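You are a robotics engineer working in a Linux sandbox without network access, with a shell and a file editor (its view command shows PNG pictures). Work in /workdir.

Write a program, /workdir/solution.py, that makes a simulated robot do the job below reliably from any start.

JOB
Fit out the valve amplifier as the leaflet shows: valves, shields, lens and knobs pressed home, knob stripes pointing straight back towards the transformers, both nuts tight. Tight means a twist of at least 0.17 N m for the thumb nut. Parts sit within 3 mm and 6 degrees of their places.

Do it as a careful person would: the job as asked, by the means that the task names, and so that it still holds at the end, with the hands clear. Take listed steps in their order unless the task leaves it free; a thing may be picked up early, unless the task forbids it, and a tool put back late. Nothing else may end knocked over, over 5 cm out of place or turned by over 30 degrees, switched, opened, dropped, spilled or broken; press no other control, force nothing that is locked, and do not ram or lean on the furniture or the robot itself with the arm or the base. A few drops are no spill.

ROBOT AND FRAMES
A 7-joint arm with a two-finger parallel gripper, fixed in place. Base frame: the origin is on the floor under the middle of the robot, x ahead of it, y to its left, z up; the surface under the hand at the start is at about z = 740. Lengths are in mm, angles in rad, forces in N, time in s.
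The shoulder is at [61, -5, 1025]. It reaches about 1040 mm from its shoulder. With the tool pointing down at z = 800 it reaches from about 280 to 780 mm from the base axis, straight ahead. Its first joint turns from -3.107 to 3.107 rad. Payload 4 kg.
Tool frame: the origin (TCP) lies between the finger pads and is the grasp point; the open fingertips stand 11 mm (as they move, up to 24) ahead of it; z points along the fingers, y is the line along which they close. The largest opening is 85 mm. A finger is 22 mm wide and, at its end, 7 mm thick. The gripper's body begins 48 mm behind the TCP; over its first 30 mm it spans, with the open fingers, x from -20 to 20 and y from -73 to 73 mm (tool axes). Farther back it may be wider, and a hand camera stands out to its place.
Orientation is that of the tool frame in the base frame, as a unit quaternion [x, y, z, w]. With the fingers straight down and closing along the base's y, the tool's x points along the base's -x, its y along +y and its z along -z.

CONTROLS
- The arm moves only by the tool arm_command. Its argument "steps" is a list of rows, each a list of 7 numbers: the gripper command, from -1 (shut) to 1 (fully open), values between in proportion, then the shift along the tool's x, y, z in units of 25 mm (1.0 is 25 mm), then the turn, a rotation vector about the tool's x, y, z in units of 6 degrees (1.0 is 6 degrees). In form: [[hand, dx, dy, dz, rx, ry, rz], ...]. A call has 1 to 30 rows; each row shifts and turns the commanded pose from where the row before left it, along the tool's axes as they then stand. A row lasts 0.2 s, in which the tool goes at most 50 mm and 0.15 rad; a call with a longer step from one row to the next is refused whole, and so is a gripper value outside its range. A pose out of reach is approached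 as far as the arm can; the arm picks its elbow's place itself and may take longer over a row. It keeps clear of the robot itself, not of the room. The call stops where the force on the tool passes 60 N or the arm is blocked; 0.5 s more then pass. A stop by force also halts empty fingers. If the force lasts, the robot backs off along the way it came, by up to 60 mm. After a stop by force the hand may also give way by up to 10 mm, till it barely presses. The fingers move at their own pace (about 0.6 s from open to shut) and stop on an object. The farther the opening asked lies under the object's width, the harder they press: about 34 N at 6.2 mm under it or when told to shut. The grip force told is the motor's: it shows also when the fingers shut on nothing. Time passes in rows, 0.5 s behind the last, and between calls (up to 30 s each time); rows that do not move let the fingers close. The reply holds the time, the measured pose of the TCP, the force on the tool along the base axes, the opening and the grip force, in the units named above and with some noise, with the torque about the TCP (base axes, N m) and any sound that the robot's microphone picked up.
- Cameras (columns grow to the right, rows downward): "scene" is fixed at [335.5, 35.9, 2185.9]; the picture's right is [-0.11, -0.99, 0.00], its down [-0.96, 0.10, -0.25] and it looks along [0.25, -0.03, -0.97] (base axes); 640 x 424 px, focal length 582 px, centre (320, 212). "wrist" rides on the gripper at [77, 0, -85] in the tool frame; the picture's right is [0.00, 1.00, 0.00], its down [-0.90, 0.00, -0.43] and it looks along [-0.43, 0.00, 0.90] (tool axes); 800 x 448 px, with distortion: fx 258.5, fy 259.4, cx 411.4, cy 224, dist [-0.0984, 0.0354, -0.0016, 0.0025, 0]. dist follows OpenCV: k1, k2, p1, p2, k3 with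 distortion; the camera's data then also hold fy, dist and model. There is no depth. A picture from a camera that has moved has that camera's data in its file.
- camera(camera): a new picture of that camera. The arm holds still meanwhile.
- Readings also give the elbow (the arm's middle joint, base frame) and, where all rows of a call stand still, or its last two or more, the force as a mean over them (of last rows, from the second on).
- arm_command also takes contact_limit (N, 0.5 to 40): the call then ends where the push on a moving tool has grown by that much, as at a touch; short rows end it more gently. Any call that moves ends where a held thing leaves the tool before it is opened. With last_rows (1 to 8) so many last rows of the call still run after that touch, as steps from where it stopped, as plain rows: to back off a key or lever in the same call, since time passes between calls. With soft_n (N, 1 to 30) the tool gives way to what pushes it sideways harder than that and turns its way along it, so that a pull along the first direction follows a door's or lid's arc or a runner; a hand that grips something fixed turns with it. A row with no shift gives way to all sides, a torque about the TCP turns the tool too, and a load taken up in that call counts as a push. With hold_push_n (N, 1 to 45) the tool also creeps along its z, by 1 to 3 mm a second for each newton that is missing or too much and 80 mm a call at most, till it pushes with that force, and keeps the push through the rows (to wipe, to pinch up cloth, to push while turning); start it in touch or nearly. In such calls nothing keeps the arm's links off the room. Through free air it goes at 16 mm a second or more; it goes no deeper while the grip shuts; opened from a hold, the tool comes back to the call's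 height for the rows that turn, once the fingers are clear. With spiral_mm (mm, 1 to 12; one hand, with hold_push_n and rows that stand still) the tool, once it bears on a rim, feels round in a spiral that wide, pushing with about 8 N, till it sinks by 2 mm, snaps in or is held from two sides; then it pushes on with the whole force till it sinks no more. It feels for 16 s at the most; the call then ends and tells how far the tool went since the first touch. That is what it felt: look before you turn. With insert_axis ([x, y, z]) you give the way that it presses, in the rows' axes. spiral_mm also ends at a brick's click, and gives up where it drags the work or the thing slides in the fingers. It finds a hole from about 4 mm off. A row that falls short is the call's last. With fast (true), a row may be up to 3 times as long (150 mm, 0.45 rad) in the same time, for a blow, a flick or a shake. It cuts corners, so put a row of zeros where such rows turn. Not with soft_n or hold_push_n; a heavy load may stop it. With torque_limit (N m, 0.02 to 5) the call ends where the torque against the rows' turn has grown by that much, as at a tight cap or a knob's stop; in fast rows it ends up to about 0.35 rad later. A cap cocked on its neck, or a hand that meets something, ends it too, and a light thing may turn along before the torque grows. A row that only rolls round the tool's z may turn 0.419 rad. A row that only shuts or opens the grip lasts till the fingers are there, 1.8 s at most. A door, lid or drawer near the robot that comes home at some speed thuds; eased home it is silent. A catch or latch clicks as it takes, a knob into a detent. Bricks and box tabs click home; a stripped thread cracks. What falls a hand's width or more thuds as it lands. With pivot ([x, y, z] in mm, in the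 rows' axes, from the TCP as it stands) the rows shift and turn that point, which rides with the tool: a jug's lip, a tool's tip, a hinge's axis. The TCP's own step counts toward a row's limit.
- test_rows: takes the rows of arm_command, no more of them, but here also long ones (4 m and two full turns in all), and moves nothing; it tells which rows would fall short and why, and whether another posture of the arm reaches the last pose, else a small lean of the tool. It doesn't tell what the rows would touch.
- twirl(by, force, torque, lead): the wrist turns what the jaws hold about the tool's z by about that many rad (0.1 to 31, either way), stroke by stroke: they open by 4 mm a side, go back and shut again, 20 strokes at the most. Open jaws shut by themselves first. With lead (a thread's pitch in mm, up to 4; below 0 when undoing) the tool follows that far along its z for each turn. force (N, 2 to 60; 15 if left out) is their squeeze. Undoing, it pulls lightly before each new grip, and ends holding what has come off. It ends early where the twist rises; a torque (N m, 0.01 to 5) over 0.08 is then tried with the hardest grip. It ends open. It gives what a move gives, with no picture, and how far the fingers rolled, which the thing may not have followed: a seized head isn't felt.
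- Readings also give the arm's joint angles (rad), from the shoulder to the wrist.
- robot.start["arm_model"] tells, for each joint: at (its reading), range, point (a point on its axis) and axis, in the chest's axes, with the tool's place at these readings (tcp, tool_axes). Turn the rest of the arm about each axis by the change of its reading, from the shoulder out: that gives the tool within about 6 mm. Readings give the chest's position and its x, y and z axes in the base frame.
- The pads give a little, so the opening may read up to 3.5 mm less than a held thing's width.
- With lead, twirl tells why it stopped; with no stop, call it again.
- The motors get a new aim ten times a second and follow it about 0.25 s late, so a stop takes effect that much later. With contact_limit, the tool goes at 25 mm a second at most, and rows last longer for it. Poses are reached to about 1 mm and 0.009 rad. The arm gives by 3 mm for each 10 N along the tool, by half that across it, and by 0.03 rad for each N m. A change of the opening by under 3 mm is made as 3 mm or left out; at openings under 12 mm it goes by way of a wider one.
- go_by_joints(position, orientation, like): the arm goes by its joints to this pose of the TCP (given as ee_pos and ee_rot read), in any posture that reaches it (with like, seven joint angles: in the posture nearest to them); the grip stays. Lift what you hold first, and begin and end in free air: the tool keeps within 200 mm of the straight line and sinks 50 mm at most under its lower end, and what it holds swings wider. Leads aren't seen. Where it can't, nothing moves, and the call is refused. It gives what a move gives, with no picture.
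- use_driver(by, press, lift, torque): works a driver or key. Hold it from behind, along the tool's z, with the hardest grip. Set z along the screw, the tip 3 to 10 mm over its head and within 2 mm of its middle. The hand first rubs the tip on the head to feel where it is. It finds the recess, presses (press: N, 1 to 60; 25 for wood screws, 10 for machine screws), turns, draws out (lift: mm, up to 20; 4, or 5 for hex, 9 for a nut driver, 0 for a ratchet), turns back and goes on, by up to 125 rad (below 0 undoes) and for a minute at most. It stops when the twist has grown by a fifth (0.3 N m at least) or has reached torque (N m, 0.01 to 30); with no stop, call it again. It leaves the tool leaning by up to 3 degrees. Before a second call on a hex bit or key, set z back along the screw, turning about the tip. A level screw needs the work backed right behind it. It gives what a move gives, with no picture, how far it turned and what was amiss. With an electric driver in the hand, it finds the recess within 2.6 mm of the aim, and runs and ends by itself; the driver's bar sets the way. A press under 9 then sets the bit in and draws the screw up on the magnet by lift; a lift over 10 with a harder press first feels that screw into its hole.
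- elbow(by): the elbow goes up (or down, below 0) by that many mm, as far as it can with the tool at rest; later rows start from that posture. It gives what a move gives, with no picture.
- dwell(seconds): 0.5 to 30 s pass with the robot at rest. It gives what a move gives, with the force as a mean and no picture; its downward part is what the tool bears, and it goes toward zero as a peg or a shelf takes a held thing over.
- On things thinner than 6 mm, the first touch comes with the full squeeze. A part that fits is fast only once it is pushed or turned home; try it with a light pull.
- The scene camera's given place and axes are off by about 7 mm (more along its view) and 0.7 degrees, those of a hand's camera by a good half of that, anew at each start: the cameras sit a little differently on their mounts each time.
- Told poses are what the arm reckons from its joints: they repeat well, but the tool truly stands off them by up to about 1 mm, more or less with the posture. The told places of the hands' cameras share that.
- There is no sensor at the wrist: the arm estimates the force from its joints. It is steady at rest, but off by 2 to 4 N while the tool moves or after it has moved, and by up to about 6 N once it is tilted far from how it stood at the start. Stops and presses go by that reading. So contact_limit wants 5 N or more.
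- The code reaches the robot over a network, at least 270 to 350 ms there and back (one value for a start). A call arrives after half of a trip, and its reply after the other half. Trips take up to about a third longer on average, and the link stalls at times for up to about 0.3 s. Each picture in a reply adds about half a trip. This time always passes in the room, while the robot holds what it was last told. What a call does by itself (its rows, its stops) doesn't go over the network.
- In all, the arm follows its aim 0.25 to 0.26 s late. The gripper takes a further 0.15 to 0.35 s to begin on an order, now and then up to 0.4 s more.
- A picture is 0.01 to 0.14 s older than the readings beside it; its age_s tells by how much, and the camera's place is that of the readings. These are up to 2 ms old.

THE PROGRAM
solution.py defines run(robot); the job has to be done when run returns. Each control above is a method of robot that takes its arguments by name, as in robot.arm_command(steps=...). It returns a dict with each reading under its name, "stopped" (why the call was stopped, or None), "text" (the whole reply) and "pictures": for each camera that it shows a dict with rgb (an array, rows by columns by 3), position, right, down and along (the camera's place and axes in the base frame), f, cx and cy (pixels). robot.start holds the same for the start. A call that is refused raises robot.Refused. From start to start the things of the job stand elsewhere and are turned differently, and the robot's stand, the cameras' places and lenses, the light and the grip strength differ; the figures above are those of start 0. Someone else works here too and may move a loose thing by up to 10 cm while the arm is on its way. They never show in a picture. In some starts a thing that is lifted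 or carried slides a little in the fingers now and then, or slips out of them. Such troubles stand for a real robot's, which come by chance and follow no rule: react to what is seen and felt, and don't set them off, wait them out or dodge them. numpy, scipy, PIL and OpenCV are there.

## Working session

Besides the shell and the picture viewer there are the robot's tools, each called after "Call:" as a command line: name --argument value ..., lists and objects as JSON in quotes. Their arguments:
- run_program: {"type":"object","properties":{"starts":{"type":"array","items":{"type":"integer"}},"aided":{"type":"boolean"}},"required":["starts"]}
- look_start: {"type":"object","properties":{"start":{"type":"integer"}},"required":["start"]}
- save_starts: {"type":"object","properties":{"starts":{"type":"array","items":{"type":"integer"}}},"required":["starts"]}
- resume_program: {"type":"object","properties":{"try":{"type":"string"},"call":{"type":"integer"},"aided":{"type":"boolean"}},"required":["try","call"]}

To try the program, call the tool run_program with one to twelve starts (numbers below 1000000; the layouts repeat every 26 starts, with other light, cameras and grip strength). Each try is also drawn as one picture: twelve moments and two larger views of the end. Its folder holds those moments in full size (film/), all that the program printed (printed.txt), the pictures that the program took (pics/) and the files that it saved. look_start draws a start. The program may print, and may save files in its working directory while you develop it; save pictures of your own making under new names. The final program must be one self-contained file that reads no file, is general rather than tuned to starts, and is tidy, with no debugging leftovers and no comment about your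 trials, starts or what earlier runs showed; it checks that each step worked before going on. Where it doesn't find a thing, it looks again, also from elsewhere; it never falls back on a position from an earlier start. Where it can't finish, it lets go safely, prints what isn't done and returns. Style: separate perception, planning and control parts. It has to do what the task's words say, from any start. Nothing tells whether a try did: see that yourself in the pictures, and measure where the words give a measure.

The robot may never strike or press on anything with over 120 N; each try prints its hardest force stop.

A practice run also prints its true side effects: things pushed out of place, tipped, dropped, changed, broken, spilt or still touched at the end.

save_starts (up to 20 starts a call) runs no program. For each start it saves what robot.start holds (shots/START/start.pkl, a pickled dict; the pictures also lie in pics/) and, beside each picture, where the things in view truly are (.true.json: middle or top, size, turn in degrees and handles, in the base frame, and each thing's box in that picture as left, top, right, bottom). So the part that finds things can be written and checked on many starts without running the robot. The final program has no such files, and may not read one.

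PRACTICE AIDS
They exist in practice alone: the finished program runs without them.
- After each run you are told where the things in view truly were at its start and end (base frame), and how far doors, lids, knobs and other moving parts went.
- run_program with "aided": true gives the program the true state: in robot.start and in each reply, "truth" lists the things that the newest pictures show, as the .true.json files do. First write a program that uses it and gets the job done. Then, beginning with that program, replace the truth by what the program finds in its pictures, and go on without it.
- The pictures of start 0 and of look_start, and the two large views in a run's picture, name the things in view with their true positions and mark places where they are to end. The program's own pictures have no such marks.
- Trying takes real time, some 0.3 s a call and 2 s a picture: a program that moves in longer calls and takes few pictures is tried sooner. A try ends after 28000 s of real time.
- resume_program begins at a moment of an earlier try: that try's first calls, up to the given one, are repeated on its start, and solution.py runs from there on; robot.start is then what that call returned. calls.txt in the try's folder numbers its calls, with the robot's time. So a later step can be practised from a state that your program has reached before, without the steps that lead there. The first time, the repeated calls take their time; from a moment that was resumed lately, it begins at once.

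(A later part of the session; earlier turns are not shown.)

```bash
cd /workdir && cat src/a1_base.py src/a2_things.py src/a3_parts.py
```

```text
"""Fits out the valve amplifier: valves, shields, guard, nuts, knobs and lens.

The file has five parts: descriptions of the things, perception, planning, control and the job.
Lengths are in mm and forces in N; angles are in rad unless a name or a comment says degrees.
"""
import functools
import itertools
import math
from dataclasses import dataclass, field, replace

import cv2
import numpy as np
from scipy.optimize import least_squares
from scipy.spatial.transform import Rotation

# ======================================================================================
# Geometry and descriptions of the things
# ======================================================================================

X, Y, Z = np.eye(3)


def unit(v):
    v = np.asarray(v, float)
    return v / np.maximum(np.linalg.norm(v, axis=-1, keepdims=True), 1e-12)


def heading(angle):
    return np.array([math.cos(angle), math.sin(angle), 0.0])


def bearing(v):
    return math.atan2(v[1], v[0])


def wrap(angle):
    return (angle + math.pi) % math.tau - math.pi


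def turn(axis, angle):
    """Rotation matrices about one axis; the angle may be an array."""
    x, y, z = axis
    cross = np.array([[0, -z, y], [z, 0, -x], [-y, x, 0]])
    angle = np.asarray(angle, float)[..., None, None]
    return np.eye(3) + np.sin(angle) * cross + (1 - np.cos(angle)) * (cross @ cross)


def axes_from(z, x):
    """The frame with this z axis whose x axis is nearest to the given one."""
    z = unit(z)
    x = unit(x - np.dot(x, z) * z)
    return np.column_stack([x, np.cross(z, x), z])


def angle_between(a, b):
    return math.acos(np.clip(np.dot(unit(a), unit(b)), -1, 1))


class Pose:
    """A rigid placement: rotation matrix R and position p."""

    def __init__(self, R, p):
        self.R, self.p = np.asarray(R, float), np.asarray(p, float)

    def __matmul__(self, other):
        return Pose(self.R @ other.R, self.R @ other.p + self.p)

    def __call__(self, points):
        return np.asarray(points, float) @ self.R.T + self.p

    def inverse(self):
        return Pose(self.R.T, -self.R.T @ self.p)

    def shifted(self, by):
        return Pose(self.R, self.p + by)

    def at_height(self, z):
        return Pose(self.R, [*self.p[:2], z])

    def turned(self, rotation_vector, about):
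        R = Rotation.from_rotvec(rotation_vector).as_matrix()
        return Pose(R @ self.R, about + R @ (self.p - about))

    @property
    def axis(self):
        return self.R[:, 2]


# ---- The hand, in the tool frame ----

FULL_OPENING = 85.0
PAD_WIDTH, PAD_LENGTH = 22.0, 37.5
CAMERA_ON_HAND = Pose(axes_from([-0.43, 0, 0.9027], Y), [77, 0, -85])


def fingertip(opening):
    """How far the fingertips stand ahead of the TCP; they swing forward as they shut."""
    return 24 - 57.15 * (0.995 - math.sqrt(1 - ((opening / 2 - 5.6) / 57.15) ** 2))


def finger_pieces(opening):
    """One finger as lofts between rectangles (z, x from, x to, y from, y to); the pad comes first."""
    y, z = opening / 2, fingertip(opening)
    crank = -62 - 0.27 * opening
    return [((z, -11, 11, y, y + 7), (z - PAD_LENGTH, -11, 11, y, y + 7)),
            ((z - 6, -7.5, 7.5, y + 7, y + 13), (z - 38, -7.5, 7.5, y + 7, y + 13)),
            ((z - 36, -14, 14, y, y + 14), (z - 46, -19, 19, y, y + 30)),
            ((z - 46, -14, 14, y + 17, y + 31), (crank + 3, -14, 14, 52, 68)),
            ((z - 46, -19, 19, y, y + 14), (-77, -19, 19, 6, 20))]


HAND_PIECES = [((-48, -20, 20, -22, 22), (-75, -30, 30, -42, 42)),
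               ((-66, -14, 14, -68, 68), (-93, -14, 14, -68, 68)),
               ((-75, -30, 30, -42, 42), (-100, -38, 38, -42, 42))]
WRIST_PIECES = [((-100, -38, 38, -36, 36), (-310, -45, 45, -43, 43)),
                ((-83, -55, -35, -17, 17), (-118, -55, -35, -17, 17)),
                ((-82, 66, 90, -14, 14), (-110, 66, 99, -14, 14)),
                ((-105, 45, 85, -14, 14), (-128, 37, 70, -14, 14)),
                ((-143, 37, 78, -46, 46), (-167, 37, 78, -46, 46))]


def loft_points(piece, spacing=1000.0):
    """Points on the surface of a loft; with a wide spacing, just its corners."""
    front, back = np.array(piece, float)
    sizes = abs(front[0] - back[0]), max(front[2] - front[1], back[2] - back[1]), front[4] - front[3]
    grid = np.array(list(itertools.product(*(np.linspace(0, 1, math.ceil(s / spacing) + 1) for s in sizes))))
    t, u, v = grid[np.any((grid == 0) | (grid == 1), axis=1)].T
    z, x0, x1, y0, y1 = (front + np.outer(t, back - front)).T
    return np.column_stack([x0 + u * (x1 - x0), y0 + v * (y1 - y0), z])


def both_sides(points):
    return np.vstack([points, points * [1, -1, 1]])


# ---- The amplifier: origin in the middle of its deck, x to the right, y to the back ----

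TABLE_Z = 740.0
DECK_HEIGHT = 52.0
RINGS = [(-62, 12), (0, 12), (62, 12)]
COLLARS = [(-75, -42), (-15, -42), (45, -42)]
DIALS = [(-108, -85), (-46, -85), (16, -85), (78, -85)]
POSTS = [(-112, 12), (112, 12)]
LAMP = (124, -85)
TRANSFORMERS = [(-70, 77), (30, 77)]
DECK_BLOCKS = [(TRANSFORMERS, 41, 26, 67), ([(113, 76)], 16, 16, 61), (POSTS, 6, 6, 94), (POSTS, 3, 3, 110),
               (COLLARS, 12, 12, 12), (DIALS + [LAMP], 4, 4, 13)]      # places, half sizes and height


# ---- The valve rack: origin in the middle of its top ----

RACK_SIZE = (200.0, 110.0, 18.0)
RACK_HOLES = [(x, 30, 10.5) for x in (-77.5, -15.5, 46.5)] + [(x, -30, 7) for x in (-46.5, 15.5, 77.5)]


# ---- The leaflet leans back on a riser: origin in the middle of its lower edge, y to the back ----

RISER_Z = 850.0
LEAFLET_SIZE = (420.0, 193.0, 265.0)
BENCH_DEPTH = 545.0         # the table before the leaflet

# ---- The parts: each has its origin in its middle and its z axis towards its top ----


@dataclass(frozen=True, eq=False)
class Kind:
    name: str
    places: list            # where on the deck the parts of this kind belong
    seat: float             # height of a fitted part's middle over the deck
    profile: list           # (height, radius, colour up to the next entry), from the bottom up
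    width: float            # between the pads
    hold: tuple             # the stretch of the body that the pads may touch
    anchors: tuple          # points of that stretch to aim the fingers at
    sunk: float             # when it is fitted, there is no room for fingers below this height
    lying: tuple = None     # if it rests on its side: height of its middle and rise of its axis
    rise: float = 22.0      # how far over its seat it is well clear of all that stands there
    rim: float = 12.0       # how far over its seat it stands if it just misses
    play: float = 1.8       # the spacing of tries that are sure to hit its hole or stud
    tries: int = 12
    rubs: bool = False      # whether it may be rubbed round on a rim without harm
    yaws: tuple = tuple(np.radians(np.arange(0, 360, 15)))      # how it may be turned when fitted

    @property
    def foot(self):
        return self.profile[0][0]

    @property
    def top(self):
        return self.profile[-1][0]

    @property
    def radius(self):
        return max(r for _, r, _ in self.profile)

    @property
    def core(self):
        """Half the length of the line that the part surrounds by about its radius."""
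        return max((GUARD_HALF_LENGTH if self is GUARD else self.top) - self.radius, 0)

    @property
    def long(self):
        return self.hold[1] - self.hold[0] > 20 or bool(self.lying)


OUTPUT = Kind("output valve", RINGS[:2], 37,
              [(-47.5, 0, "pins"), (-47.5, 9, "pins"), (-37, 9, "black"), (-37, 16, "black"), (-15.5, 16, "black"),
               (-15.5, 15, "glass"), (36, 15, "dome"), (42, 12, "dome"), (46, 7, "dome"), (47.5, 0, None)],
              31.0, hold=(-14, 36), anchors=(-4, 4, 12, 20, 28), sunk=-30, lying=(15.4, -0.02))
RECTIFIER = Kind("rectifier valve", RINGS[2:], 39,
                 [(-49.5, 0, "pins"), (-49.5, 9, "pins"), (-38.5, 9, "orange"), (-38.5, 15, "orange"),
                  (-15, 15, "glass"), (-6, 15.5, "glass"), (12, 19, "glass"), (33, 14, "glass"), (39, 14, "dome"),
                  (46, 9.5, "dome"), (49.5, 0, None)],
                 38.5, hold=(5, 19), anchors=(8, 12, 16), sunk=-30, lying=(18.0, 0.087))
SMALL = Kind("small valve", COLLARS, 21,
             [(-27.5, 0, "pins"), (-27.5, 6.5, "pins"), (-20.5, 6.5, "pins"), (-20.5, 10, "glass"), (20, 10, "dome"),
              (24, 7.5, "dome"), (26.5, 4, "dome"), (27.5, 0, None)],
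             20.5, hold=(-20, 20), anchors=(-8, 0, 4, 8, 12), sunk=-7, lying=(10.0, 0.0), rubs=True)
SHIELD = Kind("valve shield", COLLARS, 27, [(-27, 0, "hollow"), (-27, 14, "steel"), (27, 14, "steel"), (27, 0, None)],
              28.5, hold=(-27, 27), anchors=(-12, -4, 4, 10, 16), sunk=-13, lying=(14.0, 0.0), rise=59,
              play=1.2, tries=25)
GUARD = Kind("valve guard", [(0, 12)], 97, [(-3, 15, "black"), (3, 15, None)],
             30.0, hold=(-100, 100), anchors=(-88, -45, -31, -14, 0, 14, 31, 45, 88), sunk=-20, rise=26, rim=16,
             tries=25, yaws=(0, math.pi))
NUT = Kind("thumb nut", POSTS, 107, [(-7, 0, "brass"), (-7, 12.5, "brass"), (7, 12.5, "brass"), (7, 0, None)],
           24.7, hold=(-7, 7), anchors=(-4, 0, 4), sunk=-7, tries=25)
KNOB = Kind("knob", DIALS, 11, [(-8.5, 0, "black"), (-8.5, 11.3, "black"), (8.5, 11.3, "black"), (8.5, 0, None)],
            22.4, hold=(-8.5, 8.5), anchors=(-4, 0, 4), sunk=-9, rubs=True, yaws=(math.pi / 2,))
LENS = Kind("lamp lens", [LAMP], 10, [(-8, 0, "red"), (-8, 8.5, "red"), (2, 8.5, "red"), (6, 6, "red"), (8, 0, None)],
            16.5, hold=(-8, 3), anchors=(-5, -2, 1), sunk=-8, rubs=True)
LEAFLET_ORDER = [OUTPUT, RECTIFIER, SMALL, SHIELD, GUARD, NUT, KNOB, LENS]
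GUARD_HALF_LENGTH, GUARD_REST_HEIGHT = 127.0, 14.0
GUARD_REST_BLOCKS = [(-70, 0, 8, 26, 14), (70, 0, 8, 26, 14), (0, 0, 70, 8, 5)]     # place, half sizes and height


def resting_pose(kind, x, y, yaw):
    """A part's pose at rest on the table. The yaw is that of its top if it lies, else that of its x axis."""
    if kind.lying:
        height, rise = kind.lying
        return Pose(turn(Z, yaw) @ turn(Y, math.pi / 2 - rise), [x, y, TABLE_Z + height])
    return Pose(turn(Z, yaw), [x, y, TABLE_Z - kind.foot])


@dataclass(eq=False)
class Part:
    kind: Kind
    pose: Pose
    score: float = 0.0

    @property
    def spine(self):
        return self.pose.R[:, 0] if self.kind is GUARD else self.pose.axis

    def points(self, spacing):
        return self.pose(surface(self.kind, spacing)[0])


@functools.cache
def surface(kind, spacing=1.5):
    """Points all over a part, with their outward normals, the areas they stand for and their colours."""
    if kind is GUARD:
        points = loft_points([(z, -GUARD_HALF_LENGTH, GUARD_HALF_LENGTH, -15, 15) for z in (-3, 3)], spacing)
        normals = unit(np.trunc(points / [GUARD_HALF_LENGTH, 15, 3]))
        return points, normals, np.full(len(points), spacing ** 2), np.full(len(points), "black")
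    rows, colours = [], []
    for (s0, r0, colour), (s1, r1, _) in itertools.pairwise(kind.profile):
        length = math.hypot(s1 - s0, r1 - r0)
        rings = math.ceil(length / spacing)
        for t in (np.arange(rings) + 0.5) / rings:
            s, r = s0 + t * (s1 - s0), r0 + t * (r1 - r0)
            count = math.ceil(math.tau * r / spacing)
            for a in (np.arange(count) + len(rows) * 0.38) * math.tau / count:
                rows.append([*(r * heading(a) + s * Z), *((s1 - s0) * heading(a) + (r0 - r1) * Z) / length,
                             math.tau * r / count * length / rings])
            colours += [colour] * count
    rows = np.array(rows)
    return rows[:, :3], rows[:, 3:6], rows[:, 6], np.array(colours)
```

```bash
cd /workdir && cat src/b1_view.py src/b2_parts.py
```

```text
# ======================================================================================
# Perception
# ======================================================================================


class Lens:
    """A camera's place and optics. The correction of its mounting is a shift and a turn in its own axes."""

    def __init__(self, picture, correction):
        told = Pose(axes_from(picture["along"], np.array(picture["right"])), picture["position"])
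        self.error = Pose(Rotation.from_rotvec(correction[3:]).as_matrix(), correction[:3])
        self.pose = told @ self.error
        self.focal = np.array([picture["f"], picture.get("fy", picture["f"])])
        self.centre = np.array([picture["cx"], picture["cy"]]) - 0.5
        self.distortion = np.array(picture.get("dist", np.zeros(5)), float)

    def project(self, points):
        """Pixels of points in the base frame; those behind the camera land far outside the picture."""
        return self.project_local((np.asarray(points, float) - self.pose.p) @ self.pose.R)

    def project_local(self, local):
        depth = np.maximum(local[..., 2], 1e-3)
        x, y = np.clip(local[..., 0] / depth, -4, 4), np.clip(local[..., 1] / depth, -4, 4)
        k1, k2, p1, p2 = self.distortion[:4]
        r2 = x * x + y * y
        radial = 1 + r2 * (k1 + k2 * r2)
        bent = np.stack([x * radial + 2 * p1 * x * y + p2 * (r2 + 2 * x * x),
                         y * radial + 2 * p2 * x * y + p1 * (r2 + 2 * y * y)], -1)
        return bent * self.focal + self.centre


def sample(image, pixels, outside=0.0):
    """Image values at an array of (column, row) positions with two leading dimensions."""
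    pixels = np.asarray(pixels, np.float32)
    return cv2.remap(image, pixels[..., 0], pixels[..., 1], cv2.INTER_LINEAR, borderValue=(outside,) * 3)


def plane_grid(frame, half_x, half_y, step):
    """Points on a frame's xy plane: rows run along its y, columns along its x."""
    x, y = (np.arange(-round(half / step), round(half / step) + 1) * step for half in (half_x, half_y))
    return frame.p + x[None, :, None] * frame.R[:, 0] + y[:, None, None] * frame.R[:, 1]


def fill_hull(mask, pixels, value):
    cv2.fillConvexPoly(mask, cv2.convexHull(np.clip(pixels, -3000, 3000).round().astype(np.int32)), value)


COLOURS = ["wood", "black", "glass", "dome", "pins", "steel", "hollow", "orange", "red", "brass"]


def ramp(value, zero, one):
    return np.clip((value - zero) / (one - zero), 0, 1)


def colour_fits(light, redness, yellowness):
    """How well tones fit each of COLOURS, from 0 to 1. Wood is at zero in all three."""
    grey = ramp(yellowness, -0.05, -0.17) * ramp(redness, 0.15, 0.05)
    dull = ramp(yellowness, 0.45, 0.3) * ramp(redness, 0.3, 0.2)
    dark = ramp(light, -0.4, -0.8) * dull
    dim = ramp(light, -0.15, -0.4) * dull
    glare = ramp(light, 0.15, 0.35) * ramp(redness, -0.05, -0.13) * ramp(yellowness, -0.22, -0.08)
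    wood = ramp(np.abs(yellowness), 0.18, 0.1) * ramp(np.abs(redness), 0.13, 0.07) * ramp(light, -0.75, -0.4)
    return [wood,
            np.maximum(dark, 0.5 * grey),
            np.maximum(grey * ramp(light, 0.3, -0.3).clip(0.5), 0.6 * dim) * ramp(light, -1.2, -0.85),
            ramp(light, -0.3, -0.65) * dull,
            np.maximum(grey, 0.5 * dim),
            np.maximum(grey, 0.4 * dim) * ramp(light, -0.7, -0.45),
            np.maximum(dark, 0.5 * np.maximum(grey, dim)),
            ramp(redness, 0.12, 0.3) * ramp(redness, 0.85, 0.65) * ramp(yellowness, -0.2, 0),
            ramp(redness, 0.3, 0.7),
            np.maximum(ramp(yellowness, 0.15, 0.45) * ramp(redness, 0.38, 0.24), glare)]


class View:
    """A picture of the hand camera, with the parts of it that the hand does not hide."""

    def __init__(self, picture, opening, correction):
        self.picture, self.opening = picture, opening
        self.rgb = picture["rgb"]
        self.correct(correction)

    def correct(self, correction):
        self.lens = Lens(self.picture, correction)
        to_camera = (CAMERA_ON_HAND @ self.lens.error).inverse()
        fingers = [loft_points(piece, 20) * side for piece in finger_pieces(self.opening)
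                   for side in ([1, 1, 1], [1, -1, 1])]
        hidden = np.zeros(self.rgb.shape[:2], np.uint8)
        for points in fingers + [loft_points(piece, 20) for piece in HAND_PIECES]:
            fill_hull(hidden, self.lens.project_local(to_camera(points)), 1)
        margin = 9 if np.any(correction) else 35
        self.clear = 1 - cv2.dilate(hidden, np.ones((margin, margin), np.uint8)).astype(np.float32)

    def tones(self):
        """Per pixel: brightness, red over green and green over blue, as logarithms, each against the wood nearby."""
        red, green, blue = cv2.split(np.log(cv2.GaussianBlur(self.rgb.astype(np.float32), (0, 0), 0.5) + 8))
        tones = cv2.merge([(red + 2 * green + blue) / 4, red - green, green - blue])
        coarse = tones[2::4, 2::4]
        wood = (self.clear[2::4, 2::4] > 0) & np.all((coarse > [3.8, 0.13, 0.28]) & (coarse < [6, 0.45, 0.7]), axis=2)
        typical = np.median(coarse[wood], axis=0) if wood.sum() > 200 else np.array([4.7, 0.26, 0.46])
        weight = (wood & np.all(np.abs(coarse - typical) < [1, 0.07, 0.14], axis=2)).astype(np.float32)
        nearby = ((cv2.GaussianBlur(coarse * weight[..., None], (0, 0), 10) + 0.01 * typical)
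                  / (cv2.GaussianBlur(weight, (0, 0), 10) + 0.01)[..., None])
        return tones - cv2.resize(nearby.astype(np.float32), tones.shape[1::-1])

    def colours(self):
        """One layer for each of COLOURS, stacked row-wise: how well each pixel fits it, from 0 to 255."""
        return (np.vstack(colour_fits(*cv2.split(self.tones()))) * 255).astype(np.uint8)

    def colour_at(self, points, layers):
        """How well the points fit the given layers of COLOURS, from 0 to 1."""
        pixels = self.lens.project(points)
        rows = len(self.rgb)
        pixels[..., 1] = np.clip(pixels[..., 1], 0, rows - 1) + rows * layers
        return sample(self.colours, pixels) / np.float32(255)

    def cover(self, mask, points, value):
        """Paints the outline of a convex thing, given by points on it, into a mask of the picture."""
        ahead = unit(points - self.lens.pose.p) @ self.lens.pose.axis > 0.35
        if np.count_nonzero(ahead) > 2:
            fill_hull(mask, self.lens.project(points[ahead]), value)

    def flatten(self, image, points):
        """An image's values at a grid of points, and where these are in clear view."""
        pixels = self.lens.project(points)
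        return sample(image.astype(np.float32), pixels), sample(self.clear, pixels) > 0.99


# ---- The amplifier and the camera's mounting ----


def deck_print(x, y):
    """The brightness of the amplifier's deck at these points, seen from above, and where it counts."""
    def within(places, radius):
        return np.min([np.hypot(x - a, y - b) for a, b in places], axis=0) < radius

    shade = np.where(np.abs(y) < 111, np.where(np.abs(x) < 148, 1.0, np.where(np.abs(x) < 162, 0.15, 0.5)), 0.5)
    shade[within(RINGS, 21) & ~within(RINGS, 16.8)] = 0.1
    shade[within(COLLARS, 12) | within(DIALS + [LAMP], 4)] = 0.5
    for a, b in TRANSFORMERS:
        shade[(np.abs(x - a) < 39) & (np.abs(y - b) < 25)] = 0.1
    return shade, (np.abs(x) < 170) & (np.abs(y + 10) < 115)


def best_match(image, template, mask=None):
    """The best correlation, and its (x, y) offset from the image's middle in pixels."""
    scores = np.nan_to_num(cv2.matchTemplate(image, template, cv2.TM_CCOEFF_NORMED, mask=mask), posinf=0, neginf=0)
    _, score, _, (u, v) = cv2.minMaxLoc(scores)
    if not (0 < u < scores.shape[1] - 1 and 0 < v < scores.shape[0] - 1):
        return 0.0, np.zeros(2)
    peak = [at + 0.5 * (before - after) / min(before + after - 2 * score, -1e-9)
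            for at, (before, _, after) in ((u, scores[v, u - 1:u + 2]), (v, scores[v - 1:v + 2, u]))]
    return score, np.array(peak) - (np.array(scores.shape[::-1]) - 1) / 2


def slide_and_turn(image, frame, step, drawing, half, yaws):
    """Matches a drawing, which gives a shade and a mask for points, to an image taken over a frame's plane.

    Gives the best correlation and the drawing's pose there.
    """
    best = 0.0, frame
    for yaw in yaws:
        x, y, _ = plane_grid(Pose(turn(Z, -yaw), np.zeros(3)), half, half, step).transpose(2, 0, 1)
        shade, mask = (layer.astype(np.float32) for layer in drawing(x, y))
        score, offset = best_match(image.astype(np.float32), cv2.GaussianBlur(shade, (0, 0), 0.8), mask)
        if score > best[0]:
            best = score, frame @ Pose(turn(Z, yaw), np.append(offset * step, 0))
    return best


def degrees_range(half, step):
    return np.radians(np.arange(-half, half + step / 2, step))


def match_deck(view, guess, span, step, yaws):
    """Looks for the deck's print round a guess; gives the best score and pose."""
    grid = plane_grid(guess, span + 200, span + 200, step)
    blue, clear = view.flatten(np.sqrt(view.rgb[..., 2], dtype=np.float32), grid)
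    if clear.sum() * step ** 2 < 4e4:
        return 0.0, guess
    return slide_and_turn(np.where(clear, blue, np.median(blue[clear])), guess, step, deck_print, 200, yaws)


def find_amplifier(view):
    """How well the amplifier's deck shows in a picture, up to 1, and its rough pose."""
    ahead = Pose(np.eye(3), np.append(view.lens.pose.p[:2] * 1.3, TABLE_Z + DECK_HEIGHT))
    _, rough = match_deck(view, ahead, 600, 5.0, degrees_range(177, 6))
    return match_deck(view, rough, 20, 2.0, degrees_range(6, 1))


def mark_template(dial, step):
    """A printed dial or socket ring as a template and its mask."""
    x, y, _ = plane_grid(Pose(np.eye(3), np.zeros(3)), 24, 24, step).transpose(2, 0, 1)
    r = np.hypot(x, y)
    ink, mask = (r > 16.8) & (r < 21), (r > 12.5) & (r < 24)
    if dial:
        ink = np.any([np.hypot(x - 14.5 * math.sin(a), y - 14.5 * math.cos(a)) < (0.8 if a else 1.5)
                      for a in degrees_range(120, 30)], axis=0)
        mask = (r > 11.8) & (r < 18) & (y > -13)
    return cv2.GaussianBlur(1 - ink.astype(np.float32), (0, 0), 0.5 / step), mask.astype(np.float32)


def find_marks(view, amp, span):
    """The dials and rings seen near their expected places, as (point on the deck, pixel) pairs.

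    A wide search allows for a wrong scale, and takes only the rings.
    """
    step, found = 0.4, []
    searches = [(RINGS, False, 2, 0.4)] if span > 8 else [(DIALS, True, 1, 0.5), (RINGS, False, 2, 0.75)]
    for places, dial, channel, least in searches:
        template, mask = mark_template(dial, step)
        for x, y in places:
            frame = amp @ Pose(np.eye(3), [x, y, 0])
            patch, clear = view.flatten(view.rgb[..., channel], plane_grid(frame, 24 + span, 24 + span, step))
            if clear.mean() > 0.9:
                score, offset = best_match(patch, template, mask)
                if score > least:
                    found.append((np.array([x, y, 0.0]), view.lens.project(frame(np.append(offset * step, 0)))))
    return found


def adjust(views, sightings, amp, correction):
    """Fits the amplifier's pose and the camera's correction to the marks seen in each view.

    The arm's told poses are slightly off in each posture, so each view may also shift a little.
    """
    seen = [(view, *map(np.array, zip(*marks))) for view, marks in zip(views, sightings) if marks]
    spread = np.array([6, 6, 12, 0.015, 0.015, 0.015])

    def unpack(v):
        return amp.turned(Z * v[3], amp.p).shifted(v[:3]), v[4:10] * spread

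    def residuals(v):
        pose, mounting = unpack(v)
        errors = [(Lens(view.picture, mounting).project(pose(points) + shift) - pixels).ravel() / 0.3
                  for (view, points, pixels), shift in zip(seen, v[10:].reshape(-1, 3))]
        return np.concatenate(errors + [v[4:10], v[10:] / 0.4, [(pose.p[2] - TABLE_Z - DECK_HEIGHT) / 0.7]])

    start = np.concatenate([np.zeros(4), correction / spread, np.zeros(3 * len(seen))])
    return unpack(least_squares(residuals, start, loss="soft_l1", f_scale=2, x_scale="jac").x)


def calibrate(views, amp):
    """The amplifier's exact pose and the camera's correction, or None if too few marks are seen."""
    correction = np.zeros(6)
    guesses = [match_deck(view, amp, 20, 2.0, degrees_range(3, 1))[1] for view in views]
    for span in (16.0, 5.0, 2.5, 2.0):
        sightings = [find_marks(view, guess, span) for view, guess in zip(views, guesses)]
        if sum(len(marks) >= 2 for marks in sightings) < 4:
            return None
        amp, correction = adjust(views, sightings, amp, correction)
        guesses = [amp] * len(views)
        for view in views:
            view.correct(correction)
    return amp, correction


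# ---- The loose parts ----

LIKELY, SURE = 0.45, 0.7        # the least scores at which a part counts as seen: on bare table, and among strangers


def appearance(kind, pose, eye, spacing=1.5):
    """What a part shows to a camera at eye: points in its own frame, their layers of COLOURS and their shares.

    The points are those of its near side, and a band of bare wood round its outline.
    """
    points, normals, areas, colours = surface(kind, spacing)
    eye = pose.inverse()(eye)
    weights = areas * np.sum(normals * unit(eye - points), axis=1) * np.where(colours == "pins", 0.5, 1)
    front = weights > 0
    screen = axes_from(eye, unit([0.3, 0.9, 0.1]))
    depth = np.linalg.norm(eye)
    flat = points @ screen
    corners = cv2.convexHull((flat[:, :2] * depth / (depth - flat[:, 2:])).astype(np.float32))[:, 0]
    corners = np.vstack([corners, corners[:1]])
    along = np.append(0, np.cumsum(np.linalg.norm(np.diff(corners, axis=0), axis=1)))
    stops = np.arange(0, along[-1], spacing)
    outline = np.column_stack([np.interp(stops, along, corners[:, i]) for i in range(2)])
    outward = unit(np.roll(outline, -1, 0) - np.roll(outline, 1, 0))[:, ::-1] * [1, -1]
    band = np.vstack([outline + outward * gap for gap in (1.2, 2.7, 4.2)]) @ screen[:, :2].T
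    layers = [COLOURS.index(colour) for colour in colours[front]] + [0] * len(band)
    shares = np.zeros((len(layers), 2))
    shares[:-len(band), 0], shares[-len(band):, 1] = weights[front] / weights[front].sum(), 1 / len(band)
    return np.vstack([points[front], band]), np.array(layers), shares


def agreement(fits, shares):
    """One score from 0 to 1 out of the colour fits of a part's body and of the band round it."""
    body, band = (fits @ shares).T
    return body * (0.2 + 0.8 * band)


class Likeness:
    """Scores poses of a part near a given one, from 0 to 1, by how well they explain some views."""

    def __init__(self, kind, pose, views):
        self.looks = []
        for view in views:
            points, layers, shares = appearance(kind, pose, view.lens.pose.p, 2.0 if kind.radius > 14 else 1.3)
            seen = sample(view.clear, view.lens.project(pose(points))[None])[0] > 0.99
            if shares[seen].sum(axis=0).min() > 0.4:
                self.looks.append((view, points[seen], layers[seen], shares[seen] / shares[seen].sum(axis=0)))

    def __call__(self, poses):
        scores = [agreement(view.colour_at(np.stack([pose(points) for pose in poses]), layers), shares)
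                  for view, points, layers, shares in self.looks]
        return np.mean(scores, axis=0) if scores else np.zeros(len(poses))


def climb(score, pose, shifts, turns, steps):
    """Improves a pose by shifts along some directions and turns about some axes (given in rad per mm)."""
    moves = [(shift, np.zeros(3)) for shift in shifts] + [(np.zeros(3), axis) for axis in turns]
    moves = np.array(moves).reshape(-1, 6)
    for step in steps:
        trials = [pose.turned(move[3:], pose.p).shifted(move[:3]) for move in np.vstack([moves, -moves]) * step]
        here, *others = score([pose] + trials)
        ahead, behind = np.reshape(others, (2, -1))
        amounts = np.clip(0.5 * (ahead - behind) / np.maximum(2 * here - ahead - behind, 1e-4), -1, 1)
        move = amounts * step @ moves
        pose = pose.turned(move[3:], pose.p).shifted(move[:3])
    return pose


def fit_part(kind, pose, views, free=False, rough=4.0):
    """The part that fits the views best near a pose: at rest on its support, or else free in space."""
    lever = GUARD_HALF_LENGTH / 2 if kind is GUARD else max(kind.top * 0.7, 15)
    along = unit(pose.axis * [1, 1, 0]) if kind.lying and not free else unit(pose.R[:, 0] * [1, 1, 0])
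    shifts, turns = [along, np.cross(Z, along)], [Z / lever] if kind.lying or kind is GUARD else []
    if free:
        shifts, turns = list(pose.R.T), list(pose.R.T[:3 if kind is GUARD else 2] / lever)
    for steps in ((rough, rough, rough * 0.6, 2), (1.5, 1.0, 1.0)):
        likeness = Likeness(kind, pose, views)
        pose = climb(likeness, pose, shifts, turns, steps)
    return Part(kind, pose, likeness([pose])[0])


def best_views(point, views, count, clear_sight):
    """The views that show a point largest and most from above."""
    def quality(view):
        ray = view.lens.pose.p - point
        return unit(ray)[2] ** 2 / np.linalg.norm(ray)

    rim = point + 25 * np.array([[X, -X, Y, -Y]])
    usable = (view for view in sorted(views, key=quality, reverse=True)
              if sample(view.clear, view.lens.project(rim)).min() > 0.99 and clear_sight(point, view.lens.pose.p))
    return list(itertools.islice(usable, count))


def mosaic(views, points, images, screens=()):
    """The views' images blended over a grid of points, each where it is seen most from above.

    Screens are point sets whose hulls may block the sight.
    """
    total, weights = 0.0, 1e-9
    for view in views:
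        pixels, clear = view.lens.project(points), view.clear.copy()
        for screen in screens:
            view.cover(clear, screen, 0)
        ray = view.lens.pose.p - points
        distance = np.linalg.norm(ray, axis=-1)
        weight = (sample(clear, pixels) > 0.99) * (ray[..., 2] / distance) ** 16 * (300 / distance) ** 2
        weight = weight.astype(np.float32)
        total += weight * np.array([sample(image, pixels) for image in images(view)])
        weights = weights + weight
    return total / weights


def propose(views, kinds, centre, half, screens, step=2.5):
    """Rough resting poses that look like parts of these kinds in a square round a centre."""
    grid = plane_grid(Pose(np.eye(3), [*centre[:2], TABLE_Z + 14]), half, half, step)
    layers = mosaic(views, grid.astype(np.float32), lambda view: np.split(view.colours, len(COLOURS)), screens) / 255
    solid = (cv2.blur(layers[1:].max(axis=0), (3, 3)) > 0.45).astype(np.uint8)
    solid &= 1 - cv2.morphologyEx(solid, cv2.MORPH_OPEN, np.ones((round(90 / step),) * 2, np.uint8))
    seeds = np.flatnonzero(solid)
    places = grid.reshape(-1, 3)[seeds]
    for kind in kinds:
        yaws = degrees_range(172.5, 15) if kind.lying else degrees_range(88.5, 3) if kind is GUARD else [0.0]
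        scores = []
        for yaw in yaws:
            pose = resting_pose(kind, 0, 0, yaw)
            points, layer, shares = appearance(kind, pose, pose.p + 1e4 * Z, 7.0 if kind is GUARD else 4.0)
            x, y = np.round(pose(points)[:, :2] / step).astype(int).T
            offsets = (layer * len(grid) + y) * len(grid) + x
            scores.append(np.concatenate([agreement(layers.take(some[:, None] + offsets, mode="clip"), shares)
                                          for some in np.array_split(seeds, 16)]))
        best, which = np.max(scores, axis=0), np.argmax(scores, axis=0)
        for _ in range(len(kind.places) + 4):
            if not len(best) or best.max() < 0.35:
                break
            i = best.argmax()
            yield kind, resting_pose(kind, *places[i, :2], yaws[which[i]])
            best[np.linalg.norm(places - places[i], axis=1) < (100 if kind is GUARD else 0.4 * kind.top + 10)] = 0


def end_over_end(pose):
    return pose @ Pose(turn(Y, math.pi), np.zeros(3))


def open_end_evidence(shield, views):
    """Above zero if a shield's seam and its dark mouth are at the end taken as the open one."""
    evidence, heights = 0.0, np.arange(-15, 15.1, 0.5)
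    for view in views:
        eye, brightness = view.lens.pose.p, view.tones()[..., 0]
        towards = axes_from(shield.axis, eye - shield.p)
        arc = 14 * turn(Z, np.linspace(-0.8, 0.8, 15))[..., 0] @ towards.T
        light, clear = view.flatten(brightness, shield.p + arc[:, None] + np.outer(heights, shield.axis))
        if clear.all():
            line = light.mean(axis=0)
            dip = (line[:-8] + line[8:]) / 2 - line[4:-4]
            evidence += dip[np.abs(heights[4:-4] + 10) < 2].max() - dip[np.abs(heights[4:-4] - 10) < 2].max()
            end = np.sign((eye - shield.p) @ shield.axis)
            face = shield(Z * end * SHIELD.top + 8 * turn(Z, degrees_range(170, 20))[..., 0])
            facing = unit(eye - face.mean(axis=0)) @ shield.axis * end
            darkness = -0.75 - np.median(view.flatten(brightness, face[None])[0])
            evidence -= 0.15 * end * np.clip(darkness, -0.3 * ramp(facing, 0.35, 0.55), 0.4 * ramp(facing, 0.1, 0.25))
    return evidence


def stripe_pose(knob, view, spread=174):
    """A knob's pose with its x axis along the stripe on its top, which is sought within so many degrees; or None."""
    def stripe(x, y):
        return ramp(np.abs(y), 1.5, 0.9) * ramp(x, -0.3, 0.3), (np.hypot(x, y) < 9.7) & (np.abs(y) < 5.5) & (x > -5)

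    top = knob.shifted(knob.axis * KNOB.top)
    for half, yaws in ((15, degrees_range(spread, 6)), (11.5, degrees_range(6, 0.5))):
        blue, _ = view.flatten(view.rgb[..., 2], plane_grid(top, half, half, 0.25))
        score, top = slide_and_turn(blue, top, 0.25, stripe, 10, yaws)
    return Pose(top.R, knob.p) if score > 0.6 else None


def come_to_rest(part, supports):
    """A part's pose once it has sunk down where it is: flat on the table, or borne by what is under it."""
    kind = part.kind
    pose = resting_pose(kind, *part.pose.p[:2], bearing(part.spine if kind.lying else part.pose.R[:, 0]))

    def depths(pose):
        points = Part(kind, pose).points(2.0)
        return supports.at(points) - points[:, 2]

    if np.count_nonzero(depths(pose) > 3) < 10:
        return pose
    across = unit(np.cross(Z, part.spine if kind.long else part.pose.R[:, 0]))
    tipped = [pose.turned(across * angle, pose.p) for angle in degrees_range(28 * kind.long, 0.5)]
    return min((pose.shifted(depths(pose).max() * Z) for pose in tipped), key=lambda pose: pose.p[2])


def examine_guard(pose, views, first_pose):
    """Fits the guard: on its rest if it is where it first lay, else at the likeliest height and slope."""
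    def fit(height, slope):
        flat = resting_pose(GUARD, *pose.p[:2], bearing(pose.R[:, 0]))
        return fit_part(GUARD, flat @ Pose(turn(Y, slope), height * Z), views)

    on_rest = fit(GUARD_REST_HEIGHT, 0)
    if not first_pose or np.linalg.norm(np.abs(first_pose.inverse()(on_rest.pose(100 * X))) - 100 * X) < 10:
        return on_rest
    return max(on_rest, fit(0, 0), fit(5, 0), fit(9, 0.07), fit(9, -0.07), key=lambda part: part.score)


def examine_resting(kind, pose, views, supports):
    """Fits a resting part, and settles which way round it lies and what bears it."""
    part = fit_part(kind, pose, views)
    for _ in range(2):
        pose = come_to_rest(part, supports)
        if abs(pose.p[2] - part.pose.p[2]) > 1 or angle_between(pose.axis, part.pose.axis) > 0.03:
            part = fit_part(kind, pose, views)
    if kind is SMALL:
        part = max(part, fit_part(kind, end_over_end(part.pose), views), key=lambda part: part.score)
    if kind is SHIELD and open_end_evidence(part.pose, views) < -0.005:
        part = fit_part(kind, end_over_end(part.pose), views, rough=1.5)
    if kind is KNOB and views:
        nearest = min(views, key=lambda view: np.linalg.norm(view.lens.pose.p - pose.p))
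        part.pose = stripe_pose(part.pose, nearest) or part.pose
    return part


def overlap(a, b):
    """True if one part's core runs through the other."""
    def core(part):
        return part.pose.p + np.outer(np.linspace(-1, 1, 24) * part.kind.core, part.spine)

    apart = np.linalg.norm(core(a)[:, None] - core(b), axis=2).min()
    return apart < 0.7 * (a.kind.radius + b.kind.radius)
```

```bash
cd /workdir && cat src/b3_room.py src/c2_plan.py
```

```text
# ---- What else stands on the table ----


def find_rack(views, centre):
    """The pose of the valve rack, found by its holes, or None."""
    def rack_print(x, y):
        holes = np.any([np.hypot(x - a, y - b) < r for a, b, r in RACK_HOLES], axis=0)
        board = (np.abs(x) < RACK_SIZE[0] / 2) & (np.abs(y) < RACK_SIZE[1] / 2)
        return np.where(holes, -1, 0.25 * board), (np.abs(x) < 108) & (np.abs(y) < 63)

    def shade(view):
        light, redness, yellowness = cv2.split(view.tones())
        return [np.where((yellowness > -0.17) & (redness < 0.15), (light - yellowness).clip(-0.6, 0.2), 0)]

    pose = Pose(np.eye(3), [*centre[:2], TABLE_Z + RACK_SIZE[2]])
    for span, step, yaws in ((560, 4.0, degrees_range(178, 4)), (10, 1.0, degrees_range(4, 0.5))):
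        image = mosaic(views, plane_grid(pose, span + 124, span + 124, step), shade)[0]
        score, pose = slide_and_turn(image + 0.01 * np.sin(np.indices(image.shape).sum(axis=0) * 2.0),
                                     pose, step, rack_print, 124, yaws)
    return pose if score > 0.45 else None


def carve(views, amp, points):
    """Where on a level grid space may be filled: no view looks through it at bare wood or at the amplifier."""
    empty = np.zeros(points.shape[:2], bool)
    chassis = amp(loft_points([(z, -164, 164, -114, 114) for z in (0, -DECK_HEIGHT)], 20))
    for view in views:
        bare = cv2.erode((view.colours[:len(view.rgb)] > 128).astype(np.uint8), np.ones((3, 3)))
        view.cover(bare, chassis, 1)
        values, clear = view.flatten(bare, points)
        empty |= clear & (values > 0)
    return ~empty


def find_leaflet(views, amp):
    """The leaflet's pose, found as a wide thing behind the amplifier at the riser's height, or None."""
    def outline(x, y):
        return (y > 0) & (np.abs(x) < LEAFLET_SIZE[0] / 2), (np.abs(x) < 260) & (y > -40) & (y < 70)

    frame = Pose(turn(Z, bearing(amp.p) - math.pi / 2), [*amp.p[:2], RISER_Z + 6]) @ Pose(np.eye(3), 180 * Y)
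    filled = carve(views, amp, plane_grid(frame, 560, 560, 5.0))
    score, pose = slide_and_turn(filled, frame, 5.0, outline, 280, degrees_range(50, 1))
    return pose.shifted(-6 * Z) if score > 0.6 else None


def disc(radius):
    return cv2.getStructuringElement(cv2.MORPH_ELLIPSE, (2 * round(radius) + 1,) * 2)


class HeightMap:
    """The height of the highest thing over each square millimetre round a centre."""

    HALF = 800

    def __init__(self, centre, heights=None):
        self.centre = centre
        self.heights = np.full((2 * self.HALF + 1,) * 2, TABLE_Z, np.float32) if heights is None else heights
        self.widened = {0: self.heights}

    def copy(self):
        return HeightMap(self.centre, self.heights.copy())

    def grid(self, z, step):
        return plane_grid(Pose(np.eye(3), [*self.centre[:2], z]), self.HALF, self.HALF, step)

    def cells(self, points):
        return tuple(np.clip(points[..., i] - (self.centre[i] - self.HALF - 0.5), 0, 2 * self.HALF).astype(np.int32)
                     for i in (1, 0))

    def at(self, points, margin=0):
        """The greatest height within a margin round each point."""
        if margin not in self.widened:
            known = max(m for m in self.widened if m < margin)
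            kernel = disc(margin - known) if margin < 20 else np.ones((2 * (margin - known) + 1,) * 2, np.uint8)
            self.widened[margin] = cv2.dilate(self.widened[known], kernel)
        return self.widened[margin][self.cells(points)]

    def footprint(self, points, margin=0):
        """The cells under the convex hull of some points, as a window of the map and a mask in it."""
        row, column = self.cells(points)
        top, left = max(row.min() - margin, 0), max(column.min() - margin, 0)
        window = self.heights[top:row.max() + margin + 1, left:column.max() + margin + 1]
        mask = np.zeros(window.shape, np.uint8)
        fill_hull(mask, np.column_stack([column - left, row - top]), 1)
        return window, cv2.dilate(mask, disc(margin)) > 0

    def erase(self, points, margin):
        window, mask = self.footprint(points, margin)
        window[mask] = TABLE_Z

    def add_block(self, pose, x, y, half_x, half_y, height):
        corners = pose([(x + i * half_x, y + j * half_y, height) for i in (-1, 1) for j in (-1, 1)])
        window, mask = self.footprint(corners)
        window[mask] = np.maximum(window[mask], corners[0, 2])

    def add_part(self, part):
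        points = part.points(0.7)
        np.maximum.at(self.heights, self.cells(points), points[:, 2].astype(np.float32))

    def clear_sight(self, point, eye):
        """True if nothing taller than a lying part stands between a point and a camera."""
        ray = point + np.outer(np.linspace(0, 1, 60), eye - point)
        ray = ray[ray[:, 2] > point[2] + 38]
        return bool(np.all(self.at(ray) < ray[:, 2]))


@dataclass
class Bench:
    """What is known of the things on the table."""

    amp: Pose
    leaflet: Pose
    rack: Pose = None
    guard_rest: Pose = None
    strangers: HeightMap = None                      # things that are no part of the job
    loose: list = field(default_factory=list)
    fitted: dict = field(default_factory=dict)       # by (kind, place)

    def seat(self, kind, place, yaw=0.0):
        return self.amp @ Pose(turn(Z, yaw), [*place, kind.seat])

    def missing(self):
        """The kind of each part whose whereabouts are not known."""
        known = [part.kind for part in [*self.loose, *self.fitted.values()]]
        return [kind for kind in LEAFLET_ORDER for _ in kind.places[known.count(kind):]]

    def on_table(self, points, margin=0):
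        """True for points over the stretch of table that is worked on."""
        x, y, _ = np.moveaxis(self.leaflet.inverse()(points), -1, 0)
        return (np.abs(x) < 750 - margin) & (y > margin - BENCH_DEPTH) & (y < LEAFLET_SIZE[1] - margin)

    def believes(self, part):
        """True if a part shows well enough for where it is seen."""
        return part.score > (SURE if self.strangers and self.strangers.at(part.pose.p) > TABLE_Z else LIKELY)

    def screens(self):
        """The riser with the leaflet, and the amplifier, each as points on its outline."""
        width, depth, height = LEAFLET_SIZE
        return [self.leaflet(loft_points([(-20, -width / 2 - 14, width / 2 + 14, -10, depth),
                                          (height, -width / 2, width / 2, depth - 10, depth)], 30)),
                self.amp(loft_points([(z, -160, 160, -110, 110) for z in (0, -20)], 30))]

    def supports(self):
        """A height map of what a part may lie on: the table and the rack, short of its rim."""
        supports = HeightMap(self.amp.p)
        if self.rack:
            supports.add_block(self.rack, 0, 0, RACK_SIZE[0] / 2 - 3, RACK_SIZE[1] / 2 - 3, 0)
        return supports

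    def room(self, without=()):
        """A height map of all but the given parts."""
        room = self.strangers.copy() if self.strangers else HeightMap(self.amp.p)
        room.add_block(self.amp, 0, 0, 162, 112, 0)
        for places, half_x, half_y, height in DECK_BLOCKS:
            for x, y in places:
                room.add_block(self.amp, x, y, half_x, half_y, height)
        width, depth, height = LEAFLET_SIZE
        room.add_block(self.leaflet, 0, depth / 2, width / 2 + 13, depth / 2 + 6, 2)
        for y in np.arange(0, depth + 4, 4):
            room.add_block(self.leaflet, 0, y, width / 2 + 3, 6, y * height / depth + 6)
        if self.rack:
            room.add_block(self.rack, 0, 0, RACK_SIZE[0] / 2, RACK_SIZE[1] / 2, 0)
        for block in GUARD_REST_BLOCKS if self.guard_rest else ():
            room.add_block(self.guard_rest.at_height(TABLE_Z), *block)
        for part in [*self.loose, *self.fitted.values()]:
            if part not in without:
                room.add_part(part)
        return room


def map_strangers(views, bench, step=5.0):
    """A height map of whatever stands on the table and is none of the known things."""
    strangers = HeightMap(bench.amp.p)
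    standing = bench.on_table(strangers.grid(TABLE_Z, step))
    heights = np.full(standing.shape, TABLE_Z, np.float32)
    for z in np.arange(TABLE_Z + 8, RISER_Z, 10):
        standing &= carve(views, bench.amp, strangers.grid(z, step))
        heights[standing] = z + 12
    strangers.heights[:] = cv2.resize(heights, strangers.heights.shape, interpolation=cv2.INTER_NEAREST)
    strangers.erase(bench.amp(loft_points([(0, -162, 162, -112, 112)] * 2)), 14)
    for part in bench.loose:
        strangers.erase(part.points(4.0), 20)
    solid = cv2.morphologyEx(strangers.heights, cv2.MORPH_OPEN, np.ones((13, 13), np.uint8))
    return HeightMap(bench.amp.p, cv2.dilate(solid, disc(6)))


def leaning_in_rack(views, bench, room):
    """Rough poses of small valves that stand or lean in the rack's holes."""
    for x, y, _ in RACK_HOLES if bench.rack else ():
        hole = bench.rack([x, y, -4])
        near = best_views(hole, views, 3, room.clear_sight)
        poses = [Pose(R, hole + R[:, 2] * SMALL.top * 0.75)
                 for R in [np.eye(3)] + [turn(Z, yaw) @ turn(Y, 0.42) for yaw in degrees_range(165, 30)]]
        scores = [Likeness(SMALL, pose, near)([pose])[0] for pose in poses]
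        if max(scores) > 0.35:
            yield poses[np.argmax(scores)]


def examine(part, views, bench):
    """A roughly known part as these views show it."""
    if part.kind is GUARD:
        return examine_guard(part.pose, views, bench.guard_rest)
    if part.kind.lying and abs(part.spine[2]) > 0.6:
        return fit_part(part.kind, part.pose, views, free=True, rough=2.5)
    return examine_resting(part.kind, part.pose, views, bench.supports())


def find_parts(views, bench, wanted, centre, half):
    """The likeliest loose parts in a square round a centre, besides the known ones; wanted lists their kinds."""
    room, kinds, found = bench.room(), list(dict.fromkeys(wanted)), []

    def near(pose):
        return best_views(pose.p, views, 4, room.clear_sight)

    for kind, pose in propose(views, kinds, centre, half, bench.screens()):
        if bench.on_table(pose.p, -25) and room.at(pose.p) < TABLE_Z + DECK_HEIGHT - 5:
            found.append(examine(Part(kind, pose), near(pose), bench))
    if SMALL in kinds:
        found += [fit_part(SMALL, pose, near(pose), free=True) for pose in leaning_in_rack(views, bench, room)]
    chosen, wanted = [], list(wanted)
    for part in sorted(filter(bench.believes, found), key=lambda part: -part.score):
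        if part.kind in wanted and not any(overlap(part, other) for other in chosen + bench.loose):
            chosen.append(part)
            wanted.remove(part.kind)
    return chosen


# ---- Room for the hand ----

TRAVEL_Z = 1000.0       # the TCP's height on the way between things
EASY_REACH = 712.0      # from the shoulder to the wrist, with some bend left in the elbow
LIFT = 30.0             # a hold is entered and left in a straight line over at least this far


@functools.cache
def hand_points(opening):
    """Points on the fingertips, and on the rest of the hand."""
    pieces = finger_pieces(opening)
    return (both_sides(np.vstack([loft_points(piece, 3.7) for piece in pieces[:2]])).astype(np.float32),
            np.vstack([both_sides(loft_points(piece, 10)) for piece in pieces[2:]]
                      + [loft_points(piece, 13) for piece in HAND_PIECES + WRIST_PIECES]).astype(np.float32))


@functools.cache
def pad_corners(opening):
    return both_sides(loft_points(finger_pieces(opening)[0]))


def stays_over(room, poses, points, margin, gap):
    """For each pose, whether these points stay a gap over all that is within a margin."""
    R, p = np.array([pose.R for pose in poses], np.float32), np.array([pose.p for pose in poses], np.float32)
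    points = points @ R.reshape(-1, 3, 3).transpose(0, 2, 1) + p.reshape(-1, 1, 3)
    return np.all(points[..., 2] >= room.at(points, margin) + gap, axis=1)


def hand_is_clear(room, poses, opening, roomy=False):
    tips, rest = hand_points(round(opening))
    clear = stays_over(room, poses, tips, 5 if roomy else 2, 1.4)
    clear[clear] = stays_over(room, list(itertools.compress(poses, clear)), rest, *((14, 9) if roomy else (8, 4)))
    return clear


def way_out(tool):
    """The steepest way up along which the pads slide off what they held."""
    return unit(Z - tool.R[2, 1] * tool.R[:, 1])


def between(a, b, share):
    rotation = Rotation.from_matrix(b.R @ a.R.T).as_rotvec()
    return a.turned(rotation * share, a.p).shifted((b.p - a.p) * share)


# ---- Ways to hold a part ----

PAD_SPOTS = [(0, 4.5), (0, 8), (0, 13), (0, 19), (-7, 4.5), (7, 4.5)]      # across a pad, and back from its tip


@dataclass(eq=False)
class Hold:
    """Where the tool takes hold of a part or lets it go."""

    tool: Pose
    cost: float = 0.0
    opening: float = 0.0
    posture: np.ndarray = None
    way: list = None        # the poses that lead from it up to the travelling height

    def shifted(self, by):
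        return replace(self, tool=self.tool.shifted(by), way=[pose.shifted(by) for pose in self.way])


def grip_frames(part):
    """Orientations of the tool whose fingers close across a part."""
    spine = part.spine
    level = unit(np.cross(Z, spine)) if abs(spine[2]) < 0.99 else part.pose.R[:, 1]
    for line in turn(spine, degrees_range(84, 7)) @ level:
        down = unit(line * line[2] - Z)
        for side, pitch in itertools.product((1, -1), degrees_range(67.5, 7.5) if abs(line[2]) < 0.6 else ()):
            ahead = math.cos(pitch) * down + math.sin(pitch) * np.cross(line, down)
            yield np.column_stack([np.cross(side * line, ahead), side * line, ahead])


def pressing_cost(part, R, p):
    """The added cost of tool poses for pressing a part home; inf where the fingers would be in the way."""
    slant = angle_between(R[:, 2], -part.pose.axis)
    lowest = (p - part.pose.p) @ part.pose.axis + (pad_corners(part.kind.width) @ R.T @ part.pose.axis).min()
    return np.where((lowest > part.kind.sunk + 1.5) & (slant < 1.25), 1.2 * slant ** 2, math.inf)


def grip_options(part, frames, to_fit):
    """Holds that have a part well between the pads, whatever may stand in their way, the best first."""
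    kind, spine, holds = part.kind, part.spine, []
    middle = part.pose.p + max(TABLE_Z + 6 - part.pose.p[2], 0) * Z      # a thin part on the table is taken by its top
    stretch = np.arange(kind.hold[0], kind.hold[1] + 0.1)
    tip, body = fingertip(kind.width), part.points(8.0)
    pad = pad_corners(kind.width + 8) + Z * (tip - fingertip(kind.width + 8))
    spots = np.array([(x, 0, tip - depth) for x, depth in PAD_SPOTS])
    for R in frames:
        p = (middle + np.outer(kind.anchors, spine)[:, None] - spots @ R.T).reshape(-1, 3)
        up = way_out(Pose(R, p))
        p += np.outer(np.maximum(TABLE_Z + 2 - p[:, 2] - (pad @ R[2]).min(), 0) / up[2], up)
        x, _, z = np.moveaxis((middle + np.outer(stretch, spine) - p[:, None]) @ R, -1, 0)
        inside = np.minimum(PAD_WIDTH / 2 - np.abs(x), PAD_LENGTH / 2 - np.abs(z - tip + PAD_LENGTH / 2))
        length, firm = np.count_nonzero(inside > 0, axis=1), inside.max(axis=1)
        lever = np.abs((inside > 0) @ stretch) / np.maximum(length, 1) / (0.8 * np.ptp(stretch) + 10)
        costs = (25 / np.maximum(length, 1) + 5 / np.maximum(firm, 0.1) + lever + 12 * R[2, 1] ** 2
                 + 0.5 * angle_between(R[:, 2], -Z) ** 2 + 0.8 * angle_between(R @ CAMERA_ON_HAND.axis, -Z) ** 2
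                 + (pressing_cost(part, R, p) if to_fit else 0))
        x, _, z = np.moveaxis((body - p[:, None]) @ R, -1, 0)
        good = (length >= 7) & (firm >= 2.5) & (costs < math.inf) & ~np.any((np.abs(x) < 34) & (z < -42), axis=1)
        distinct = {tuple(np.round(p[i] / 3)): i for i in np.argsort(-costs) if good[i]}
        holds += [Hold(Pose(R, p[i]), costs[i]) for i in distinct.values()]
    return sorted(holds, key=lambda hold: hold.cost)


@dataclass
class Transfer:
    """A plan to take a part and to let it go elsewhere."""

    grip: Hold
    release: Hold
    load: Part              # the part in the tool frame

    @property
    def cost(self):
        return self.grip.cost + self.release.cost


@dataclass
class Shove:
    """A plan to move a part over the table with the fingertips, from behind it or pressing on its top."""

    start: Hold
    end: Hold
    on_top: bool
    outcome: Pose


def gaps_round(part, shifts, points):
    """For each shift of a part, how far these points lie from it, seen from above."""
    spine = part.spine[:2]
    offsets = points[:, :2] - (part.pose.p + shifts)[:, None, :2]
    along = np.clip(offsets @ spine, -part.kind.core, part.kind.core)
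    return np.linalg.norm(offsets - along[..., None] * spine, axis=-1) - part.kind.radius


def lowest_spot(points):
    return points[points[:, 2] < points[:, 2].min() + 0.5].mean(axis=0)


@functools.cache
def shoving_frames():
    """Orientations of the tool for shoving, each with a cost for its lean."""
    leans = [(0.0, 0.0, roll) for roll in degrees_range(172.5, 15)]
    leans += itertools.product(degrees_range(172.5, 15), np.radians([15, 30, 45, 60]), degrees_range(157.5, 45) + 0.39)
    return [(turn(Z, yaw) @ turn(Y, math.pi - lean) @ turn(Z, roll), lean ** 2 + 0.3 * abs(math.sin(2 * roll)) * lean)
            for yaw, lean, roll in leans]
```

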